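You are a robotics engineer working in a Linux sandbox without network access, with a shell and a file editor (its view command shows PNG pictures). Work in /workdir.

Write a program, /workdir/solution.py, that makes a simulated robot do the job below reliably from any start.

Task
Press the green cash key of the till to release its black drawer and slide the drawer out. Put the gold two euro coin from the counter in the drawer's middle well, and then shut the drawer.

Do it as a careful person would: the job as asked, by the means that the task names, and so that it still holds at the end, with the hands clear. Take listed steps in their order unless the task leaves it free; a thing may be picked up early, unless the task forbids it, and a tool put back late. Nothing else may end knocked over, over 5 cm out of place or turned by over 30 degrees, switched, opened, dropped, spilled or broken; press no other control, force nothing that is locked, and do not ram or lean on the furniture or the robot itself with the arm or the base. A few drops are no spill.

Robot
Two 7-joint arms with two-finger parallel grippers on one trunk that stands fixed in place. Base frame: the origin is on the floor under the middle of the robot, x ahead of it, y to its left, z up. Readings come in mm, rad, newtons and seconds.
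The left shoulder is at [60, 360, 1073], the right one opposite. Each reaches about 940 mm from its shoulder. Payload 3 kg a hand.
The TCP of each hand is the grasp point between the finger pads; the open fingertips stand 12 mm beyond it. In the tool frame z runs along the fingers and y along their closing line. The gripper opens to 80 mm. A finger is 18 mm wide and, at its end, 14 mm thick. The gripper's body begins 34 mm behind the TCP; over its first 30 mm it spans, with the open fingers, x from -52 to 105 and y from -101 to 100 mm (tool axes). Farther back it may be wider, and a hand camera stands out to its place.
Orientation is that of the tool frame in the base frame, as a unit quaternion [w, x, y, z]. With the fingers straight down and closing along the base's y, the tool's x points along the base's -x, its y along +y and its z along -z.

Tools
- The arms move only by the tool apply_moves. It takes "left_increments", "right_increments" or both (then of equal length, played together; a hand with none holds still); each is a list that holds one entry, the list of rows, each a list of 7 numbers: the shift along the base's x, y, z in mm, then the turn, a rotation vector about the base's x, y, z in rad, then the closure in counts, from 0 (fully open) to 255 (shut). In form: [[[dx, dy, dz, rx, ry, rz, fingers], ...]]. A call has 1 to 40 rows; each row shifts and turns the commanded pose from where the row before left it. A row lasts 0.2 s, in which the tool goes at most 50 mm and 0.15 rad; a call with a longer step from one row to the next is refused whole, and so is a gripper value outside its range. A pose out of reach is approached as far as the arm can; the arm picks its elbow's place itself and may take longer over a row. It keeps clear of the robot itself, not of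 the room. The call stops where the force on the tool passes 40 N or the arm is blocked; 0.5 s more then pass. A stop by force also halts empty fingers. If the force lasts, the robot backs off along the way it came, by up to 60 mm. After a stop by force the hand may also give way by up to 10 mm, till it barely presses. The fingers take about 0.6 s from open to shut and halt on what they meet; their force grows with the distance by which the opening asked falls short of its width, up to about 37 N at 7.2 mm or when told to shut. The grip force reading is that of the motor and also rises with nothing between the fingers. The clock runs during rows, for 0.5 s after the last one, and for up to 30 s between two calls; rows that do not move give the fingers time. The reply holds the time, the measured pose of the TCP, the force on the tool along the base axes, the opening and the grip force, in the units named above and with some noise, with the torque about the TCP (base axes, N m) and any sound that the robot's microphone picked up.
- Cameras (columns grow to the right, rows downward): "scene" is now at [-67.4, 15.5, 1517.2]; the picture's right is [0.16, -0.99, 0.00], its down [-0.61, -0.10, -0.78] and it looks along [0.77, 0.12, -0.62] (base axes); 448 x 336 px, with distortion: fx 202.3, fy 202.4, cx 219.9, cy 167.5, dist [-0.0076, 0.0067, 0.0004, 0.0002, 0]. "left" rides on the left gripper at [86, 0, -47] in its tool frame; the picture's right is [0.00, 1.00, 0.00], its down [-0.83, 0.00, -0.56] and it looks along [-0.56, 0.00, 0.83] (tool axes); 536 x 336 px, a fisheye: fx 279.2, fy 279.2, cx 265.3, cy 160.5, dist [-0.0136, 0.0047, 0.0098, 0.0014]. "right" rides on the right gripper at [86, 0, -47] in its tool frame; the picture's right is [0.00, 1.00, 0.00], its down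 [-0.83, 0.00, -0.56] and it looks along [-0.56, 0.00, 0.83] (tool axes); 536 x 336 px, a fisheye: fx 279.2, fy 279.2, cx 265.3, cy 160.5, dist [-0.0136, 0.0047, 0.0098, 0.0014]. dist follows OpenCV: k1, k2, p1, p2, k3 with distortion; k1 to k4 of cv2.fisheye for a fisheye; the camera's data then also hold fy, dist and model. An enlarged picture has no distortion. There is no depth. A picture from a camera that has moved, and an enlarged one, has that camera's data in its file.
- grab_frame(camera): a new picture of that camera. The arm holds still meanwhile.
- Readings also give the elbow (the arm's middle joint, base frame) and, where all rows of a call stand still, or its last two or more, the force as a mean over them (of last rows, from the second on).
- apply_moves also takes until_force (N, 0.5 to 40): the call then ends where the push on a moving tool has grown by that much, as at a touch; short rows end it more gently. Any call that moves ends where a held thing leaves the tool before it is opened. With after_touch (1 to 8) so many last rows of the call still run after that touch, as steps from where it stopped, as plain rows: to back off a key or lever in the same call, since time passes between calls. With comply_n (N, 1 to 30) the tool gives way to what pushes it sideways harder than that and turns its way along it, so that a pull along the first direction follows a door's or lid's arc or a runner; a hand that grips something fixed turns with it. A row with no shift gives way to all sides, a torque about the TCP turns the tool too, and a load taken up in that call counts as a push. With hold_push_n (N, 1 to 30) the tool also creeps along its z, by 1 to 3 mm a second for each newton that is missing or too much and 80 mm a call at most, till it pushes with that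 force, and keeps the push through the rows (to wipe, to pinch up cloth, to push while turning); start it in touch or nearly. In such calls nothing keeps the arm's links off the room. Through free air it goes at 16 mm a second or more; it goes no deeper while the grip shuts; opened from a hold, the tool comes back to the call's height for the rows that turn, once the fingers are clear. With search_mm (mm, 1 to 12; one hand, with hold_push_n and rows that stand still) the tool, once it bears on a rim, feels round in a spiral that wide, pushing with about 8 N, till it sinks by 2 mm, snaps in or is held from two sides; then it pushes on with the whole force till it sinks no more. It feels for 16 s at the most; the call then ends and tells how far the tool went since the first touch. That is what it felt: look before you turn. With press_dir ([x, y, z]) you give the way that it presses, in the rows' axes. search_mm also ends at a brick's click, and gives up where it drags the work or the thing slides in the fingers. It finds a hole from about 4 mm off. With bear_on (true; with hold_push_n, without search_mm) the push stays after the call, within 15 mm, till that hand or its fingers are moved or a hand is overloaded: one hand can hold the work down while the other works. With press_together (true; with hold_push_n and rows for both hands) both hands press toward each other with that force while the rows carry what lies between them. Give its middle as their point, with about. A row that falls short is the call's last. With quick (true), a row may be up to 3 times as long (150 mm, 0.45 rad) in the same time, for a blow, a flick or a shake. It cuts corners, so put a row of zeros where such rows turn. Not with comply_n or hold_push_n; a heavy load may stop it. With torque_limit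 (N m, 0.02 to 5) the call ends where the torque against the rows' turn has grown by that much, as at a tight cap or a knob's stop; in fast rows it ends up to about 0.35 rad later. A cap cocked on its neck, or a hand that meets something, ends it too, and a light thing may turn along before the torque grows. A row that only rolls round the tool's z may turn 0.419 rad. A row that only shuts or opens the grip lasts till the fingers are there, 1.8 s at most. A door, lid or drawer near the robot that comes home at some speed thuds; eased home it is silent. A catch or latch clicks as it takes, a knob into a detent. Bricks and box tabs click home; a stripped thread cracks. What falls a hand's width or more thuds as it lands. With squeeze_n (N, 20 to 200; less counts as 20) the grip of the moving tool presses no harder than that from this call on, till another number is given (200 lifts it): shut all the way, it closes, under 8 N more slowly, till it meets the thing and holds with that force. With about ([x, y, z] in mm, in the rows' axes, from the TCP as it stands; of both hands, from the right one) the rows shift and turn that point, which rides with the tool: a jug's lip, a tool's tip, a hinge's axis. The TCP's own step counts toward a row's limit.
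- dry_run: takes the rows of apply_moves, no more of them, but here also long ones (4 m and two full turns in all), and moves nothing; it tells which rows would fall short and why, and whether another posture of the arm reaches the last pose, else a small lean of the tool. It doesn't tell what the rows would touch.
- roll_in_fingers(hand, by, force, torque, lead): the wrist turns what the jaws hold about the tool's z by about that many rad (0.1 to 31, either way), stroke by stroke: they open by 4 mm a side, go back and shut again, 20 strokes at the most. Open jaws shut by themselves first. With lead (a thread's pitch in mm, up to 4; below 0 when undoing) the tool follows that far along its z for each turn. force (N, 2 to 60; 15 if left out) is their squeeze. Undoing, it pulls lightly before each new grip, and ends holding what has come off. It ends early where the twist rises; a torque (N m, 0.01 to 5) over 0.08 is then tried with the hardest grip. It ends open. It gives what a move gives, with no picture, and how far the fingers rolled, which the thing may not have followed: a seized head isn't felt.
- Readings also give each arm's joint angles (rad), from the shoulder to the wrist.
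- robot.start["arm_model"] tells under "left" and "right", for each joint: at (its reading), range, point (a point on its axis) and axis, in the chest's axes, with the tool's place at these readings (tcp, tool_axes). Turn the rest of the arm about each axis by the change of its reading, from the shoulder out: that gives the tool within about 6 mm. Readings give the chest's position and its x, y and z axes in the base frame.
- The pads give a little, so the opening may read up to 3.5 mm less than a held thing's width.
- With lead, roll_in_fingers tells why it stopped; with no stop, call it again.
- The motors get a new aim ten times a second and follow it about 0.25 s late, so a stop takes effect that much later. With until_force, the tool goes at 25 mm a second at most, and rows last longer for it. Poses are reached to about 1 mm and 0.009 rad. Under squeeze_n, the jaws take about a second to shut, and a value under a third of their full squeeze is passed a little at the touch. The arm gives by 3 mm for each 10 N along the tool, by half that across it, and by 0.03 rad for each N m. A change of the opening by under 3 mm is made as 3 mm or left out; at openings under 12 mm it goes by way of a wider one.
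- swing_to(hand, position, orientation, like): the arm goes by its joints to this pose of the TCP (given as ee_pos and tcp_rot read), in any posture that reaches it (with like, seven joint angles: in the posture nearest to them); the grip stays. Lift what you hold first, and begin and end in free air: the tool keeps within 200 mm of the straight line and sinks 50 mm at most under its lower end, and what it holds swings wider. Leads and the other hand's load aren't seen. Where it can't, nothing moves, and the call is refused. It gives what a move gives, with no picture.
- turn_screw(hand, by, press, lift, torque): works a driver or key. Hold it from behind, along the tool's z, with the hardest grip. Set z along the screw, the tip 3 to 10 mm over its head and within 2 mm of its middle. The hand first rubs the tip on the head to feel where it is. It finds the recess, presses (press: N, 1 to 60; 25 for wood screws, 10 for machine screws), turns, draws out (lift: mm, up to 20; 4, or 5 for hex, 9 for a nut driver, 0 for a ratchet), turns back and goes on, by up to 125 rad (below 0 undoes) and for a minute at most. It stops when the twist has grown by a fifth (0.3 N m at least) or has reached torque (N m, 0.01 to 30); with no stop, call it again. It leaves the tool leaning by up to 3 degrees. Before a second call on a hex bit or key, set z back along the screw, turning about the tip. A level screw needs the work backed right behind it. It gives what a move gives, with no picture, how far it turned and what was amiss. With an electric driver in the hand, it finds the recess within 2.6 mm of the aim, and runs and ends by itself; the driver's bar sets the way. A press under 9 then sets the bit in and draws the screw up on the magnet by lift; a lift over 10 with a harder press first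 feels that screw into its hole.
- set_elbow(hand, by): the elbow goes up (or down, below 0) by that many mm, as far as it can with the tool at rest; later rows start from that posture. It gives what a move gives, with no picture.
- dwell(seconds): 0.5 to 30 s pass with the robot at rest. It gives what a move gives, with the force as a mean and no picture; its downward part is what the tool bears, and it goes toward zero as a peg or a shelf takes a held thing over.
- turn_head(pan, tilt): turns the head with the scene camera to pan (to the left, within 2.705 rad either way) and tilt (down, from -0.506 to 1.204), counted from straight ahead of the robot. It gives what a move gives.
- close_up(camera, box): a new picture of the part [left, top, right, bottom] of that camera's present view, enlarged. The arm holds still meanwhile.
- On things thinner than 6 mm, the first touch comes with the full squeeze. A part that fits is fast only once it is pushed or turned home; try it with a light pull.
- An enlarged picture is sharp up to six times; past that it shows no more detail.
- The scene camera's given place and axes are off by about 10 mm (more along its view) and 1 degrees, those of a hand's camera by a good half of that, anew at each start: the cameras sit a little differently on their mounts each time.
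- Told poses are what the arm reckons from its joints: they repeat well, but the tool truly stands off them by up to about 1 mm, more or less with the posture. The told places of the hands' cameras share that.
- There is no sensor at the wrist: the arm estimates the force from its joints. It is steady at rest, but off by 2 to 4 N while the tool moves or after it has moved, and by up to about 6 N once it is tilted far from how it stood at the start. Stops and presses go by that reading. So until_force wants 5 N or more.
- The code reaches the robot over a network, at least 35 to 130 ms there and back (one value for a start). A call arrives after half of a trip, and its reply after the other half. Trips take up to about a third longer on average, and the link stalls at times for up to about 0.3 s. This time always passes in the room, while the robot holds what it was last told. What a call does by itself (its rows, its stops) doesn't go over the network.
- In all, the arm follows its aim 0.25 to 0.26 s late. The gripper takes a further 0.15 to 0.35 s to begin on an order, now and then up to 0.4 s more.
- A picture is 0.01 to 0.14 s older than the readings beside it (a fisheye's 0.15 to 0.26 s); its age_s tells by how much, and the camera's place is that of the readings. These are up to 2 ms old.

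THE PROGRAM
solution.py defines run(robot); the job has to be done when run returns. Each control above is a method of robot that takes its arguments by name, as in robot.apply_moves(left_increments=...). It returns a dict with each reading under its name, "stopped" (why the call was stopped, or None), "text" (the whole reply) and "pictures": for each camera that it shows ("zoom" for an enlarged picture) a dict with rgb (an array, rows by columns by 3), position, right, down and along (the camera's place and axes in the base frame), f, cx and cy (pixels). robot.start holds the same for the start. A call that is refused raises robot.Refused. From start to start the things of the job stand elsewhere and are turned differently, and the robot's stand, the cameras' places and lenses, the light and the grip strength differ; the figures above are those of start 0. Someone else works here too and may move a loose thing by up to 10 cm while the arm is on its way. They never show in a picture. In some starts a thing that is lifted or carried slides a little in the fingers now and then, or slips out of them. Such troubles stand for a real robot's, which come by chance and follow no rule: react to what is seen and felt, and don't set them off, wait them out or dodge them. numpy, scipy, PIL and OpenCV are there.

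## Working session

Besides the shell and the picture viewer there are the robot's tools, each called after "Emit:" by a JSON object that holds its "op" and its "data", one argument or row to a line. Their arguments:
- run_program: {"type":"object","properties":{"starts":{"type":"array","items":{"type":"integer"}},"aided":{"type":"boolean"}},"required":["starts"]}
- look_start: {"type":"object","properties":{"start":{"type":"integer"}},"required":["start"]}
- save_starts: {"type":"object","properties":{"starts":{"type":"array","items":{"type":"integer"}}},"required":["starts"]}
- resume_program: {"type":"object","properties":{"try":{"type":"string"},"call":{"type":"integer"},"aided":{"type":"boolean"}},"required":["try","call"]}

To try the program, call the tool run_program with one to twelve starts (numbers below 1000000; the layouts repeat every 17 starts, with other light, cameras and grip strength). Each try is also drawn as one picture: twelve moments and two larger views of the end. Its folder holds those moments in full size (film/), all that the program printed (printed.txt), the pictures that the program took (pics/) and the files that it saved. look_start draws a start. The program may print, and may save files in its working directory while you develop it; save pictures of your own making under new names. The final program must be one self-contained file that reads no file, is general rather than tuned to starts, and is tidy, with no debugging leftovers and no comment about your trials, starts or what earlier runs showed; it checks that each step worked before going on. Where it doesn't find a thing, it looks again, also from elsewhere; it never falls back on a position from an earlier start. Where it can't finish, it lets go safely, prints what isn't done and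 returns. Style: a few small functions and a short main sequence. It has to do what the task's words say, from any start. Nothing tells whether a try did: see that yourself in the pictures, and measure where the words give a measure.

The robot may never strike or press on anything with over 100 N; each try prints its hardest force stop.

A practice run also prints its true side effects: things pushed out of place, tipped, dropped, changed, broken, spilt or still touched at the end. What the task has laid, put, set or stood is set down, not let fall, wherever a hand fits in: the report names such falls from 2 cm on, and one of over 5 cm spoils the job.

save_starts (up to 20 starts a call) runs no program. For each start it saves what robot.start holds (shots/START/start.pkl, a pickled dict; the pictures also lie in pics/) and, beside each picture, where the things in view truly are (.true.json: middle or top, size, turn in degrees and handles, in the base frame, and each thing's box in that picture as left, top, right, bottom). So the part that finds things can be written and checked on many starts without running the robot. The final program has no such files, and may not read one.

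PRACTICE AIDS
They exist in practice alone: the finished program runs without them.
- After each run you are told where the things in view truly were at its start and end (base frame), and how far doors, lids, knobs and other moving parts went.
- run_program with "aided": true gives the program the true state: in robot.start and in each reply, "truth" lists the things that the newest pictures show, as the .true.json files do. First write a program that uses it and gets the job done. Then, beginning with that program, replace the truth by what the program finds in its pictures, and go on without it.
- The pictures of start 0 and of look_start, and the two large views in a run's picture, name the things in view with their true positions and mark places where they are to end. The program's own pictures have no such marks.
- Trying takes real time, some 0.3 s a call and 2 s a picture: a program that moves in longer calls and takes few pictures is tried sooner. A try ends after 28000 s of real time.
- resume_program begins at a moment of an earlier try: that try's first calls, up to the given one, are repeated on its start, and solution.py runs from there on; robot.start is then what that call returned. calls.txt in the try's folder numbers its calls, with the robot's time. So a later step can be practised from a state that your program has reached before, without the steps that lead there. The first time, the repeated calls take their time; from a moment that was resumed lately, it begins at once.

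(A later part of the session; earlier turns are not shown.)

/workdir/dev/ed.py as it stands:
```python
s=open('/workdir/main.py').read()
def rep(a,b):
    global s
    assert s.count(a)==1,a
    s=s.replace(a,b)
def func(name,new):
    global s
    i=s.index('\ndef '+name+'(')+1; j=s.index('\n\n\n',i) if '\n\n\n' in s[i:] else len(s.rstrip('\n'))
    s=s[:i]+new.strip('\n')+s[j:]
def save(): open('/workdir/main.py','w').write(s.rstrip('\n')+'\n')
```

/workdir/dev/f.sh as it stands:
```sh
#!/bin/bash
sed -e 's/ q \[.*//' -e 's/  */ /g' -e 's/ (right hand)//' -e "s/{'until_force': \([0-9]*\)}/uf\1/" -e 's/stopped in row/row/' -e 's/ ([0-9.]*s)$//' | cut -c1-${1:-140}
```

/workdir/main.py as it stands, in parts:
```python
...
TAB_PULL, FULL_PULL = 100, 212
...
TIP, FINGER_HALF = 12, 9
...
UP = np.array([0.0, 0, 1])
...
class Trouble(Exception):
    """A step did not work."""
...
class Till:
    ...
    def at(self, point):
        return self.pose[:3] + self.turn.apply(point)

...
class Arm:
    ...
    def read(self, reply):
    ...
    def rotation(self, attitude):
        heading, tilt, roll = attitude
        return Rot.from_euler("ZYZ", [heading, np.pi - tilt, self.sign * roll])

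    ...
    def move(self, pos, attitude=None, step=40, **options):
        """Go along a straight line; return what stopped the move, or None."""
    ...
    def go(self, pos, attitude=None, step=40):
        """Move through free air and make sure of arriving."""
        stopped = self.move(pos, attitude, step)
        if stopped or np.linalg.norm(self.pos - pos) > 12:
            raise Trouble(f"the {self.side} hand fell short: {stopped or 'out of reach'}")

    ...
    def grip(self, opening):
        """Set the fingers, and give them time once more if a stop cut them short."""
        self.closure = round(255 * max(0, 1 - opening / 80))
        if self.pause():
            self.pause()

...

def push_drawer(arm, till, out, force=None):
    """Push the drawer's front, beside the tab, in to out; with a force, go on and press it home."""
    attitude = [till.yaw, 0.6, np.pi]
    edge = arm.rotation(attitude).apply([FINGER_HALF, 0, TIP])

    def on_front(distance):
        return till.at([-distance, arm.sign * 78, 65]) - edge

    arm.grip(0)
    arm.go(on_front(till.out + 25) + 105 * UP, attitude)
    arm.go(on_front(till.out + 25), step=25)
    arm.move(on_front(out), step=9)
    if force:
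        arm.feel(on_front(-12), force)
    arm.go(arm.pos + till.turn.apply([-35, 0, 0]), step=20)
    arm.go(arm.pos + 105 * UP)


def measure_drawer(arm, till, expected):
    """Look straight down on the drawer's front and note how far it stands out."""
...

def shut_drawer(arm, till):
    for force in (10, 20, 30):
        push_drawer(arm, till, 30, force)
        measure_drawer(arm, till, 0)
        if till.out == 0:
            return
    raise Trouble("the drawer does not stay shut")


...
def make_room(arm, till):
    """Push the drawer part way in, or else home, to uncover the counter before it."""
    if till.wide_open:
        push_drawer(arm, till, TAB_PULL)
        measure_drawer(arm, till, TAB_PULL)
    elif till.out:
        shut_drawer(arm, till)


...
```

Emit:
{"op": "run_program", "data": {
  "starts": [5011,123,113,8,9,13]
}}

```text
start 5011: the program ran to its end; ended at 133 s after 91 calls; force stops 1, the hardest at 40 N; side effects: none; picture: runs/038_start5011/film.png
truly, at the start (base frame, mm): cash key middle [825.0, -115.0, 994.0], slid to -0.0 (shut 0.0, open 4.0); cash drawer middle [855.0, -1.0, 884.0], slid to 0.0 (shut 0.0, open 220.0); two euro coin middle [313.0, 17.0, 851.0], turned -94.0 degrees; drum tap middle [905.0, 311.0, 1160.0], turned to 0.0 degrees (shut 0.0, open 90.0); screw cap middle [579.0, 450.0, 1010.0], turned -94.0 degrees; till power switch middle [854.0, 90.0, 992.0], turned to -8.0 degrees (shut 8.0, open -8.0); screw cap middle [605.0, 538.0, 1010.0], turned -94.0 degrees; card reader middle [544.0, 242.0, 876.0], turned -86.0 degrees; card reader five key middle [503.0, 239.0, 881.0], slid to -0.0 (shut 0.0, open 2.0); zero key middle [833.0, 1.0, 994.0], slid to -0.0 (shut 0.0,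 open 4.0); empty refill bottle middle [579.0, 450.0, 932.0], turned -94.0 degrees; card reader enter key middle [472.0, 220.0, 875.0], slid to -0.0 (shut 0.0, open 2.0); card reader cancel key middle [469.0, 253.0, 875.0], slid to -0.0 (shut 0.0, open 2.0); double zero key middle [830.0, -35.0, 994.0], slid to -0.0 (shut 0.0, open 4.0); one key middle [873.0, -2.0, 994.0], slid to -0.0 (shut 0.0, open 4.0); card key middle [864.0, -118.0, 994.0], slid to -0.0 (shut 0.0, open 4.0)
truly, at the end (base frame, mm): cash key middle [825.0, -115.0, 994.0], slid to -0.0 (shut 0.0, open 4.0); cash drawer middle [855.0, -1.0, 884.0], slid to -0.0 (shut 0.0, open 220.0); two euro coin middle [814.0, 4.0, 865.0], turned -95.0 degrees; zero key middle [833.0, 1.0, 994.0], slid to -0.0 (shut 0.0, open 4.0); double zero key middle [830.0, -35.0, 994.0], slid to -0.0 (shut 0.0, open 4.0); till power switch middle [854.0, 90.0, 992.0], turned to -8.0 degrees (shut 8.0, open -8.0); one key middle [873.0, -2.0, 994.0], slid to -0.0 (shut 0.0, open 4.0); two key middle [870.0, -38.0, 994.0], slid to -0.0 (shut 0.0, open 4.0); three key middle [868.0, -74.0, 994.0], slid to -0.0 (shut 0.0, open 4.0); four key middle [912.0, -5.0, 994.0], slid to -0.0 (shut 0.0, open 4.0); card key middle [864.0, -118.0, 994.0], slid to -0.0 (shut 0.0, open 4.0); five key middle [910.0, -41.0, 994.0], slid to -0.0 (shut 0.0, open 4.0); six key middle [907.0, -77.0, 994.0], slid to -0.0 (shut 0.0, open 4.0); plus key middle [904.0, -120.0, 994.0], slid to -0.0 (shut 0.0, open 4.0); screw cap middle [579.0, 450.0, 1010.0], turned -94.0 degrees; seven key middle [952.0, -8.0, 994.0], slid to -0.0 (shut 0.0, open 4.0)
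truly, parts that move: cash key slides from 0 (shut) to 4 (open) mm: -0 at the start, -0 to 3.8 on the way, -0 at the end; cash drawer slides from 0 (shut) to 220 (open) mm: 0 at the start, 0 to 213.4 on the way, -0 at the end; drum tap turns from 0 (shut) to 90 (open) degrees: 0 at the start, 0 to 0 on the way, 0 at the end; till power switch turns from 8 (shut) to -8 (open) degrees: -8 at the start, -8 to -8 on the way, -8 at the end; card reader five key slides from 0 (shut) to 2 (open) mm: -0 at the start, -0 to -0 on the way, -0 at the end; zero key slides from 0 (shut) to 4 (open) mm: -0 at the start, -0 to -0 on the way, -0 at the end; card reader enter key slides from 0 (shut) to 2 (open) mm: -0 at the start, -0 to -0 on the way, -0 at the end; card reader cancel key slides from 0 (shut) to 2 (open) mm: -0 at the start, -0 to -0 on the way, -0 at the end
Done: the coin lies in the middle well and the drawer is shut.

start 123: the program ran to its end; ended at 138 s after 91 calls; force stops 0; side effects: none; picture: runs/038_start123/film.png
truly, at the start (base frame, mm): cash key middle [928.0, -101.0, 994.0], slid to -0.0 (shut 0.0, open 4.0); cash drawer middle [959.0, 12.0, 884.0], slid to 0.0 (shut 0.0, open 220.0); two euro coin middle [417.0, 35.0, 851.0], turned -95.0 degrees; screw cap middle [687.0, 465.0, 1010.0], turned -95.0 degrees
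truly, at the end (base frame, mm): cash key middle [928.0, -101.0, 994.0], slid to -0.0 (shut 0.0, open 4.0); cash drawer middle [959.0, 12.0, 884.0], slid to -0.0 (shut 0.0, open 220.0); two euro coin middle [921.0, 14.0, 865.0], turned -95.0 degrees; zero key middle [937.0, 14.0, 994.0], slid to -0.0 (shut 0.0, open 4.0); double zero key middle [934.0, -22.0, 994.0], slid to -0.0 (shut 0.0, open 4.0); till power switch middle [960.0, 103.0, 992.0], turned to -8.0 degrees (shut 8.0, open -8.0); one key middle [977.0, 11.0, 994.0], slid to -0.0 (shut 0.0, open 4.0); two key middle [974.0, -25.0, 994.0], slid to -0.0 (shut 0.0, open 4.0); three key middle [971.0, -61.0, 994.0], slid to -0.0 (shut 0.0, open 4.0); card key middle [968.0, -105.0, 994.0], slid to -0.0 (shut 0.0, open 4.0); four key middle [1017.0, 8.0, 994.0], slid to -0.0 (shut 0.0, open 4.0); five key middle [1014.0, -28.0, 994.0], slid to -0.0 (shut 0.0, open 4.0); six key middle [1011.0, -64.0, 994.0], slid to -0.0 (shut 0.0, open 4.0); plus key middle [1008.0, -108.0, 994.0], slid to -0.0 (shut 0.0, open 4.0); seven key middle [1057.0, 5.0, 994.0], slid to -0.0 (shut 0.0, open 4.0); eight key middle [1054.0, -31.0, 994.0], slid to -0.0 (shut 0.0, open 4.0)
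truly, parts that move: cash key slides from 0 (shut) to 4 (open) mm: -0 at the start, -0 to 3.8 on the way, -0 at the end; cash drawer slides from 0 (shut) to 220 (open) mm: 0 at the start, 0 to 217.2 on the way, -0 at the end; card key slides from 0 (shut) to 4 (open) mm: -0 at the start, -0 to -0 on the way, -0 at the end; double zero key slides from 0 (shut) to 4 (open) mm: -0 at the start, -0 to -0 on the way, -0 at the end; three key slides from 0 (shut) to 4 (open) mm: -0 at the start, -0 to -0 on the way, -0 at the end; zero key slides from 0 (shut) to 4 (open) mm: -0 at the start, -0 to -0 on the way, -0 at the end; two key slides from 0 (shut) to 4 (open) mm: -0 at the start, -0 to -0 on the way, -0 at the end; plus key slides from 0 (shut) to 4 (open) mm: -0 at the start, -0 to -0 on the way, -0 at the end
Done: the coin lies in the middle well and the drawer is shut.

start 113: the program ran to its end; ended at 139 s after 91 calls; force stops 0; side effects: none; picture: runs/038_start113/film.png
truly, at the start (base frame, mm): cash key middle [917.0, -17.0, 994.0], slid to -0.0 (shut 0.0, open 4.0); cash drawer middle [927.0, 101.0, 884.0], slid to 0.0 (shut 0.0, open 220.0); two euro coin middle [390.0, 25.0, 851.0], turned -84.0 degrees; screw cap middle [577.0, 497.0, 1010.0], turned -84.0 degrees; drum tap middle [922.0, 416.0, 1160.0], turned to 0.0 degrees (shut 0.0, open 90.0); screw cap middle [588.0, 589.0, 1010.0], turned -84.0 degrees; card reader five key middle [539.0, 276.0, 881.0], slid to -0.0 (shut 0.0, open 2.0)
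truly, at the end (base frame, mm): cash key middle [917.0, -17.0, 994.0], slid to -0.0 (shut 0.0, open 4.0); cash drawer middle [927.0, 101.0, 884.0], slid to -0.0 (shut 0.0, open 220.0); two euro coin middle [886.0, 96.0, 865.0], turned -83.0 degrees; zero key middle [905.0, 98.0, 994.0], slid to -0.0 (shut 0.0, open 4.0); double zero key middle [909.0, 63.0, 994.0], slid to -0.0 (shut 0.0, open 4.0); till power switch middle [911.0, 190.0, 992.0], turned to -8.0 degrees (shut 8.0, open -8.0); one key middle [945.0, 103.0, 994.0], slid to -0.0 (shut 0.0, open 4.0); two key middle [948.0, 67.0, 994.0], slid to -0.0 (shut 0.0, open 4.0); three key middle [952.0, 31.0, 994.0], slid to -0.0 (shut 0.0, open 4.0); four key middle [984.0, 107.0, 994.0], slid to -0.0 (shut 0.0, open 4.0); card key middle [957.0, -13.0, 994.0], slid to -0.0 (shut 0.0, open 4.0); five key middle [988.0, 71.0, 994.0], slid to -0.0 (shut 0.0, open 4.0); six key middle [992.0, 35.0, 994.0], slid to -0.0 (shut 0.0, open 4.0); plus key middle [996.0, -9.0, 994.0], slid to -0.0 (shut 0.0, open 4.0); seven key middle [1024.0, 111.0, 994.0], slid to -0.0 (shut 0.0, open 4.0); screw cap middle [577.0, 497.0, 1010.0], turned -84.0 degrees
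truly, parts that move: cash key slides from 0 (shut) to 4 (open) mm: -0 at the start, -0 to 3.9 on the way, -0 at the end; cash drawer slides from 0 (shut) to 220 (open) mm: 0 at the start, 0 to 213.7 on the way, -0 at the end; drum tap turns from 0 (shut) to 90 (open) degrees: 0 at the start, 0 to 0 on the way, 0 at the end; card reader five key slides from 0 (shut) to 2 (open) mm: -0 at the start, -0 to -0 on the way, -0 at the end; double zero key slides from 0 (shut) to 4 (open) mm: -0 at the start, -0 to -0 on the way, -0 at the end; card key slides from 0 (shut) to 4 (open) mm: -0 at the start, -0 to -0 on the way, -0 at the end; zero key slides from 0 (shut) to 4 (open) mm: -0 at the start, -0 to -0 on the way, -0 at the end; three key slides from 0 (shut) to 4 (open) mm: -0 at the start, -0 to -0 on the way, -0 at the end
Done: the coin lies in the middle well and the drawer is shut.

start 8: the program ran to its end; ended at 133 s after 91 calls; force stops 0; side effects: none; picture: runs/038_start8/film.png
truly, at the start (base frame, mm): cash key middle [908.0, -195.0, 994.0], slid to -0.0 (shut 0.0, open 4.0); cash drawer middle [944.0, -82.0, 884.0], slid to 0.0 (shut 0.0, open 220.0); two euro coin middle [403.0, -39.0, 851.0], turned -97.0 degrees
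truly, at the end (base frame, mm): cash key middle [908.0, -195.0, 994.0], slid to -0.0 (shut 0.0, open 4.0); cash drawer middle [944.0, -82.0, 884.0], slid to -0.0 (shut 0.0, open 220.0); two euro coin middle [906.0, -78.0, 865.0], turned -97.0 degrees; zero key middle [922.0, -80.0, 994.0], slid to -0.0 (shut 0.0, open 4.0); double zero key middle [918.0, -115.0, 994.0], slid to -0.0 (shut 0.0, open 4.0); till power switch middle [947.0, 8.0, 992.0], turned to -8.0 degrees (shut 8.0, open -8.0); one key middle [961.0, -84.0, 994.0], slid to -0.0 (shut 0.0, open 4.0); two key middle [957.0, -120.0, 994.0], slid to -0.0 (shut 0.0, open 4.0); three key middle [953.0, -156.0, 994.0], slid to -0.0 (shut 0.0, open 4.0); four key middle [1001.0, -89.0, 994.0], slid to -0.0 (shut 0.0, open 4.0); card key middle [948.0, -199.0, 994.0], slid to -0.0 (shut 0.0, open 4.0); five key middle [997.0, -125.0, 994.0], slid to -0.0 (shut 0.0, open 4.0); six key middle [993.0, -160.0, 994.0], slid to -0.0 (shut 0.0, open 4.0); plus key middle [988.0, -204.0, 994.0], slid to -0.0 (shut 0.0, open 4.0); seven key middle [1041.0, -94.0, 994.0], slid to -0.0 (shut 0.0, open 4.0); eight key middle [1037.0, -129.0, 994.0], slid to -0.0 (shut 0.0, open 4.0)
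truly, parts that move: cash key slides from 0 (shut) to 4 (open) mm: -0 at the start, -0 to 3.7 on the way, -0 at the end; cash drawer slides from 0 (shut) to 220 (open) mm: 0 at the start, 0 to 215.1 on the way, -0 at the end; double zero key slides from 0 (shut) to 4 (open) mm: -0 at the start, -0 to -0 on the way, -0 at the end; card key slides from 0 (shut) to 4 (open) mm: -0 at the start, -0 to -0 on the way, -0 at the end; three key slides from 0 (shut) to 4 (open) mm: -0 at the start, -0 to -0 on the way, -0 at the end; zero key slides from 0 (shut) to 4 (open) mm: -0 at the start, -0 to -0 on the way, -0 at the end; two key slides from 0 (shut) to 4 (open) mm: -0 at the start, -0 to -0 on the way, -0 at the end; plus key slides from 0 (shut) to 4 (open) mm: -0 at the start, -0 to -0 on the way, -0 at the end
Done: the coin lies in the middle well and the drawer is shut.

start 9: the program ran to its end; ended at 136 s after 91 calls; force stops 0; side effects: none; picture: runs/038_start9/film.png
truly, at the start (base frame, mm): cash key middle [851.0, 115.0, 994.0], slid to -0.0 (shut 0.0, open 4.0); cash drawer middle [862.0, 232.0, 884.0], slid to 0.0 (shut 0.0, open 220.0); two euro coin middle [324.0, 160.0, 851.0], turned -84.0 degrees; drum tap middle [859.0, 548.0, 1160.0], turned to 0.0 degrees (shut 0.0, open 90.0); screw cap middle [515.0, 631.0, 1010.0], turned -84.0 degrees; till power switch middle [846.0, 321.0, 992.0], turned to -8.0 degrees (shut 8.0, open -8.0); card reader five key middle [475.0, 410.0, 881.0], slid to -0.0 (shut 0.0, open 2.0); card reader middle [515.0, 420.0, 876.0], turned -76.0 degrees; zero key middle [840.0, 230.0, 994.0], slid to -0.0 (shut 0.0, open 4.0); card reader enter key middle [447.0, 386.0, 875.0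], slid to -0.0 (shut 0.0, open 2.0); card reader cancel key middle [440.0, 418.0, 875.0], slid to -0.0 (shut 0.0, open 2.0); double zero key middle [843.0, 194.0, 994.0], slid to -0.0 (shut 0.0, open 4.0); one key middle [880.0, 234.0, 994.0], slid to -0.0 (shut 0.0, open 4.0); screw cap middle [526.0, 722.0, 1010.0], turned -84.0 degrees; two key middle [883.0, 198.0, 994.0], slid to -0.0 (shut 0.0, open 4.0); empty refill bottle middle [515.0, 631.0, 932.0], turned -84.0 degrees
truly, at the end (base frame, mm): cash key middle [851.0, 115.0, 994.0], slid to -0.0 (shut 0.0, open 4.0); cash drawer middle [862.0, 232.0, 884.0], slid to -0.0 (shut 0.0, open 220.0); two euro coin middle [826.0, 229.0, 865.0], turned -86.0 degrees; zero key middle [840.0, 230.0, 994.0], slid to -0.0 (shut 0.0, open 4.0); double zero key middle [843.0, 194.0, 994.0], slid to -0.0 (shut 0.0, open 4.0); till power switch middle [846.0, 321.0, 992.0], turned to -8.0 degrees (shut 8.0, open -8.0); one key middle [880.0, 234.0, 994.0], slid to -0.0 (shut 0.0, open 4.0); two key middle [883.0, 198.0, 994.0], slid to -0.0 (shut 0.0, open 4.0); three key middle [887.0, 162.0, 994.0], slid to -0.0 (shut 0.0, open 4.0); card key middle [891.0, 118.0, 994.0], slid to -0.0 (shut 0.0, open 4.0); four key middle [919.0, 238.0, 994.0], slid to -0.0 (shut 0.0, open 4.0); five key middle [923.0, 202.0, 994.0], slid to -0.0 (shut 0.0, open 4.0); six key middle [926.0, 166.0, 994.0], slid to -0.0 (shut 0.0, open 4.0); plus key middle [931.0, 122.0, 994.0], slid to -0.0 (shut 0.0, open 4.0); seven key middle [959.0, 242.0, 994.0], slid to -0.0 (shut 0.0, open 4.0); eight key middle [963.0, 206.0, 994.0], slid to -0.0 (shut 0.0, open 4.0)
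truly, parts that move: cash key slides from 0 (shut) to 4 (open) mm: -0 at the start, -0 to 3.5 on the way, -0 at the end; cash drawer slides from 0 (shut) to 220 (open) mm: 0 at the start, 0 to 213.8 on the way, -0 at the end; drum tap turns from 0 (shut) to 90 (open) degrees: 0 at the start, 0 to 0 on the way, 0 at the end; till power switch turns from 8 (shut) to -8 (open) degrees: -8 at the start, -8 to -8 on the way, -8 at the end; card reader five key slides from 0 (shut) to 2 (open) mm: -0 at the start, -0 to -0 on the way, -0 at the end; zero key slides from 0 (shut) to 4 (open) mm: -0 at the start, -0 to -0 on the way, -0 at the end; card reader enter key slides from 0 (shut) to 2 (open) mm: -0 at the start, -0 to -0 on the way, -0 at the end; card reader cancel key slides from 0 (shut) to 2 (open) mm: -0 at the start, -0 to -0 on the way, -0 at the end
Done: the coin lies in the middle well and the drawer is shut.

start 13: the program ran to its end; ended at 139 s after 91 calls; force stops 0; side effects: none; picture: runs/038_start13/film.png
truly, at the start (base frame, mm): cash key middle [825.0, -115.0, 994.0], slid to -0.0 (shut 0.0, open 4.0); cash drawer middle [855.0, -1.0, 884.0], slid to 0.0 (shut 0.0, open 220.0); two euro coin middle [313.0, 17.0, 851.0], turned -94.0 degrees; screw cap middle [579.0, 450.0, 1010.0], turned -94.0 degrees; drum tap middle [905.0, 311.0, 1160.0], turned to 0.0 degrees (shut 0.0, open 90.0); screw cap middle [605.0, 538.0, 1010.0], turned -94.0 degrees; card reader five key middle [503.0, 239.0, 881.0], slid to -0.0 (shut 0.0, open 2.0); card reader middle [544.0, 242.0, 876.0], turned -86.0 degrees
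truly, at the end (base frame, mm): cash key middle [825.0, -115.0, 994.0], slid to -0.0 (shut 0.0, open 4.0); cash drawer middle [855.0, -1.0, 884.0], slid to -0.0 (shut 0.0, open 220.0); two euro coin middle [814.0, 4.0, 865.0], turned -97.0 degrees; zero key middle [833.0, 1.0, 994.0], slid to -0.0 (shut 0.0, open 4.0); double zero key middle [830.0, -35.0, 994.0], slid to -0.0 (shut 0.0, open 4.0); till power switch middle [854.0, 90.0, 992.0], turned to -8.0 degrees (shut 8.0, open -8.0); one key middle [873.0, -2.0, 994.0], slid to -0.0 (shut 0.0, open 4.0); two key middle [870.0, -38.0, 994.0], slid to -0.0 (shut 0.0, open 4.0); three key middle [868.0, -74.0, 994.0], slid to -0.0 (shut 0.0, open 4.0); four key middle [912.0, -5.0, 994.0], slid to -0.0 (shut 0.0, open 4.0); card key middle [864.0, -118.0, 994.0], slid to -0.0 (shut 0.0, open 4.0); five key middle [910.0, -41.0, 994.0], slid to -0.0 (shut 0.0, open 4.0); six key middle [907.0, -76.0, 994.0], slid to -0.0 (shut 0.0, open 4.0); plus key middle [904.0, -120.0, 994.0], slid to -0.0 (shut 0.0, open 4.0); screw cap middle [579.0, 450.0, 1010.0], turned -94.0 degrees; seven key middle [952.0, -7.0, 994.0], slid to -0.0 (shut 0.0, open 4.0)
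truly, parts that move: cash key slides from 0 (shut) to 4 (open) mm: -0 at the start, -0 to 3.7 on the way, -0 at the end; cash drawer slides from 0 (shut) to 220 (open) mm: 0 at the start, 0 to 212.8 on the way, -0 at the end; drum tap turns from 0 (shut) to 90 (open) degrees: 0 at the start, 0 to 0 on the way, 0 at the end; card reader five key slides from 0 (shut) to 2 (open) mm: -0 at the start, -0 to -0 on the way, -0 at the end; double zero key slides from 0 (shut) to 4 (open) mm: -0 at the start, -0 to -0 on the way, -0 at the end; card key slides from 0 (shut) to 4 (open) mm: -0 at the start, -0 to -0 on the way, -0 at the end; three key slides from 0 (shut) to 4 (open) mm: -0 at the start, -0 to -0 on the way, -0 at the end; zero key slides from 0 (shut) to 4 (open) mm: -0 at the start, -0 to -0 on the way, -0 at the end
Done: the coin lies in the middle well and the drawer is shut.
```

```bash
cd /workdir && for s in 5011 123 113 8 9 13; do echo == $s; grep -B2 -A3 '= wedge_tab' runs/038_start$s/log.txt | dev/f.sh 130; done; grep -B4 -A3 "passed its limit" runs/038_start5011/log.txt | dev/f.sh 170
```

```text
== 5011
 53.6 r n=1 [-24.8 -0.4 69.1] w 37.7 F [-7.2, -4.2, -2.3] G 25.8 M [ 1.1 -0.1 -0.9]
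 54.8 r n=3 [-24.9 -0.4 69.1] w 37.5 F [-8.3, -5.1, 1.6] G 25.9 M [ 2. -0.3 -1.4]
= wedge_tab True
 57.3 r n=10 [-37.6 -0.5 69.1] w 37.7 F [9.7, -2.1, 0.1] uf35 G 25.7 M [ 2.2 -0.4 -1.2]
 59.9 r n=10 [-121.8 -0.6 69.3] w 37.9 F [0.9, -6.3, 2.6] G 25.8 M [ 2.5 -0.5 -0.2]
 61.0 r n=1 [-124.1 0.2 67.4] w 60.1 F [-0.2, -0.4, 1.5] G 0.0 M [ 0. 0. -0.2]
== 123
 53.5 r n=1 [-20.2 -0.4 69.3] w 37.6 F [-3.3, -4.6, -2.9] G 42.1 M [ 1.6 -0.2 -0.3]
 54.7 r n=3 [-20.3 -0.4 69.3] w 37.4 F [-6.5, -6.4, 0.0] G 42.2 M [ 2.7 -0.3 -0.8]
= wedge_tab True
 57.3 r n=10 [-34.8 -0.5 69.4] w 37.4 F [7.3, -1.1, -0.2] uf35 G 41.8 M [ 2.5 -0.2 -1.3]
 59.9 r n=10 [-118.3 -0.5 69.3] w 37.4 F [1.0, -7.1, -2.6] G 42.3 M [ 3.6 -1.1 0.3]
 61.1 r n=1 [-119.2 0.7 68.7] w 59.5 F [1.6, -2.1, 1.0] G 0.1 M [0.1 0.1 0.1]
== 113
 54.8 r n=1 [-23.1 -0.3 69.8] w 37.4 F [-5.4, -5.9, -2.7] G 41.4 M [ 1.7 -0. -0.4]
 56.0 r n=3 [-23.2 -0.2 69.7] w 37.3 F [-8.7, -6.9, 1.6] G 41.8 M [ 2.7 0. -1. ]
= wedge_tab True
 58.6 r n=10 [-39. -0.4 69.6] w 37.3 F [7.1, -0.4, -0.6] uf35 G 41.9 M [ 3.1 -0.2 -0.4]
 61.1 r n=10 [-122. -0.2 69.5] w 37.3 F [0.8, -3.2, 1.5] G 41.9 M [ 2.4 -0.1 -1.3]
 62.5 r n=1 [-122.8 0.4 67.6] w 60.3 F [-0.6, -1.0, -1.4] G 0.1 M [ 0.1 -0.1 0. ]
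== 8
 52.5 r n=1 [-21.7 -0.6 69.5] w 37.7 F [-6.5, -5.7, 1.6] G 41.9 M [ 2.2 -0.3 0.6]
 53.7 r n=3 [-22. -0.6 69.5] w 37.4 F [-9.6, -3.9, 5.3] G 41.1 M [ 3.1 -0.2 -1.8]
= wedge_tab True
 56.2 r n=10 [-36.5 -0.4 69.5] w 37.4 F [8.4, -0.2, 1.9] uf35 G 41.3 M [ 2.5 -0.3 -1. ]
 58.8 r n=10 [-119.5 -0.4 70. ] w 37.4 F [3.2, -0.9, 5.3] G 41.4 M [ 2.3 -0.3 -1. ]
 60.0 r n=1 [-120.6 -0.3 67.8] w 60.3 F [2.4, 0.8, 2.2] G 0.2 M [0.2 0.1 0.3]
== 9
 55.1 r n=1 [-22.7 0. 69.5] w 37.6 F [-7.0, -3.8, -0.6] G 41.0 M [ 1.4 0.1 -0.6]
 56.2 r n=3 [-22.7 0. 69.4] w 37.6 F [-10.5, -7.1, 2.7] G 41.3 M [ 2.9 -0. -0.6]
= wedge_tab True
 58.8 r n=10 [-39.1 0.1 69.3] w 37.6 F [0.8, -1.0, 1.6] uf35 G 41.6 M [ 3.1 -0.2 -0.5]
 61.4 r n=10 [-121.3 -0.1 69.4] w 37.6 F [-1.0, -5.4, 4.0] G 40.6 M [ 3.5 -0.3 0.1]
 62.5 r n=1 [-122.2 0. 67.2] w 59.6 F [-3.8, -1.1, 0.3] G 0.2 M [ 0.1 0. -0.1]
== 13
 54.2 r n=1 [-23.8 -1.4 69. ] w 37.8 F [-6.5, -5.1, -4.5] G 30.8 M [ 1.8 -0.9 0.2]
 55.5 r n=3 [-24.1 -1.3 68.9] w 37.6 F [-7.6, -8.1, -2.4] G 30.9 M [ 3.1 -1.2 0.2]
= wedge_tab True
 58.1 r n=10 [-37.9 -1.5 69. ] w 37.8 F [9.0, -2.4, -3.9] uf35 G 31.3 M [ 2.6 -1.1 0.1]
 60.8 r n=10 [-121.7 -2.1 69. ] w 37.8 F [1.0, -5.1, -3.4] G 31.2 M [ 2.6 -1.1 0.1]
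 62.0 r n=1 [-123.1 0.1 67.1] w 59.6 F [0.5, 1.7, -1.2] G 0.0 M [-0. -0.5 -0.1]
 113.9 r n=1 [-148.7 -0.5 174. ] w 0.0 F [-0.4, 0.8, -1.6] G 18.4 M [-0.1 -0.2 -0.1]
 115.5 r n=4 [-252.6 -78.2 174.9] w 0.0 F [0.3, -1.5, -1.2] G 18.7 M [ 0.1 -0. -0. ]
 117.0 r n=5 [-252. -77.7 69.6] w 0.0 F [-1.1, -0.1, 1.4] G 18.9 M [-0. -0.1 -0.1]
 122.4 r n=24 [-44.5 -78.7 69.7] w 0.0 F [0.7, 2.4, 0.5] G 18.7 M [-0.2 -0. -0.3]
 126.5 r n=22 [-14.2 -78.6 69.8] w 0.0 F [-1.2, 1.6, 0.8] uf10 click row 18: the force on the tool passed its limit at 40 N (the readin G 0.1 M [-0.1 -0.1 -0.2]
 127.4 r n=2 [-48.8 -78.9 69.7] w 0.0 F [1.9, -0.2, 0.4] G 0.0 M [-0. 0. -0.1]
 128.6 r n=3 [-49. -79.2 174.9] w 0.0 F [0.3, -0.1, 1.8] G 0.1 M [ 0.1 0.1 -0.1]
> measure_drawer
```

```bash
cd /workdir && grep -h "n=22.*until_force" runs/038*/log.txt runs/026*/log.txt runs/023*/log.txt | dev/f.sh 130; grep -h -o "'[a-z ]*thud[a-z ]*'\|thud" runs/0[23]*/log.txt | sort | uniq -c
```

```text
 132.2 r n=22 [-13.6 -77.5 69.7] w 0.0 F [-1.8, -2.0, 0.4] uf10 click row 19: touch G 31.6 M [ 0.1 0. -0.1]
 126.5 r n=22 [-14.2 -78.6 69.8] w 0.0 F [-1.2, 1.6, 0.8] uf10 click row 18: the force on the tool passed its limit at 40 N (the r
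 128.8 r n=22 [-13.3 -79. 69.4] w 0.0 F [-3.0, 0.6, 0.5] uf10 click row 19: touch G 30.6 M [ 0.1 0. -0.1]
```

```bash
cd /workdir && for f in runs/038*/log.txt runs/026*/log.txt runs/023*/log.txt runs/021*/log.txt; do sed -n '/> shut_drawer/,$p' $f | grep until_force | dev/f.sh 130; done
```

```text
 132.2 r n=22 [-13.6 -77.5 69.7] w 0.0 F [-1.8, -2.0, 0.4] uf10 click row 19: touch G 31.6 M [ 0.1 0. -0.1]
 129.4 r n=21 [-10.8 -76.7 70.4] w 0.0 F [0.2, -1.0, 0.9] uf10 click row 20: touch G 31.9 M [ 0.1 0.1 -0.1]
 131.4 r n=21 [-13.3 -77. 69.9] w 0.0 F [2.2, 0.7, 0.2] uf10 click row 18: touch G 22.6 M [-0. 0.1 -0. ]
 126.5 r n=22 [-14.2 -78.6 69.8] w 0.0 F [-1.2, 1.6, 0.8] uf10 click row 18: the force on the tool passed its limit at 40 N (the r
 126.6 r n=21 [-12.6 -78.6 70.2] w 0.0 F [1.9, 1.2, 3.1] uf10 click row 19: touch G 31.2 M [0.1 0.1 0. ]
 128.8 r n=22 [-13.3 -79. 69.4] w 0.0 F [-3.0, 0.6, 0.5] uf10 click row 19: touch G 30.6 M [ 0.1 0. -0.1]
 124.8 r n=21 [-13.5 -78.7 70.3] w 0.0 F [-1.2, -2.5, 1.8] uf10 click row 18: touch G 16.9 M [ 0.2 -0.1 0.3]
 121.6 r n=21 [-12.5 -77.2 70.5] w 0.0 F [-1.7, -1.9, -1.2] uf10 click row 18: touch G 17.1 M [ 0.1 -0.1 0.2]
 127.0 r n=21 [-13.8 -77.7 70.2] w 0.0 F [-2.8, -2.2, -2.5] uf10 click row 18: touch G 30.4 M [ 0.1 -0.3 0.1]
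 123.0 r n=21 [-13.3 -77.9 69.6] w 0.0 F [-1.6, 1.4, 0.6] uf10 click row 18: touch G 30.7 M [-0.3 -0.1 -0.2]
 124.4 r n=23 [-14.1 -77.3 71.1] w 0.0 F [-2.2, 2.6, -1.4] uf10 click row 20: touch G 18.6 M [-0.5 0. 0.1]
 123.9 r n=21 [-11.3 -77.4 70.3] w 0.0 F [0.1, 2.4, -0.4] uf10 click row 19: touch G 26.8 M [-0.3 0.1 0. ]
 129.2 r n=21 [-12.2 -78.6 71.4] w 0.0 F [-0.7, -3.2, 1.3] uf10 click row 19: touch G 31.8 M [-0.1 -0. -0. ]
```

```bash
cd /workdir && PYTHONPATH=dev python - <<'E'
from ed import *
func('push_drawer','''
def push_drawer(arm, till, out):
    """Push the drawer's front, beside the tab, in to out; for 0, ease it home till its latch clicks."""
    attitude = [till.yaw, 0.6, np.pi]
    edge = arm.rotation(attitude).apply([FINGER_HALF, 0, TIP])

    def on_front(distance):
        return till.at([-distance, arm.sign * 78, 65]) - edge

    arm.grip(0)
    arm.go(on_front(till.out + 25) + 105 * UP, attitude)
    arm.go(on_front(till.out + 25), step=25)
    arm.move(on_front(max(out, 25)), step=9)
    for force in (10, 18, 26):
        if out == 0 and not arm.clicked:
            arm.move(on_front(-12), step=1, until_force=force)
    arm.go(arm.pos + till.turn.apply([-35, 0, 0]), step=20)
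    arm.go(arm.pos + 105 * UP)
    measure_drawer(arm, till, out)
''')
func('shut_drawer','''
def shut_drawer(arm, till):
    for _ in range(3):
        push_drawer(arm, till, 0)
        if till.out == 0:
            return
    raise Trouble("the drawer does not stay shut")
''')
rep('''        push_drawer(arm, till, TAB_PULL)
        measure_drawer(arm, till, TAB_PULL)
''','''        push_drawer(arm, till, TAB_PULL)
''')
save()
E
cp main.py solution.py; cp main.py dev/main_v7.py; python -m pyflakes solution.py; python -c "import ast;ast.parse(open('solution.py').read())"; awk 'length>110' solution.py; for s in 6001 6002 6003 6004 6005 6006 6007 6008 6009 6010 6011 6012; do echo -n "$((s%17)) "; done
```

```text
0 1 2 3 4 5 6 7 8 9 10 11 
python3.13: No module named pyflakes
```

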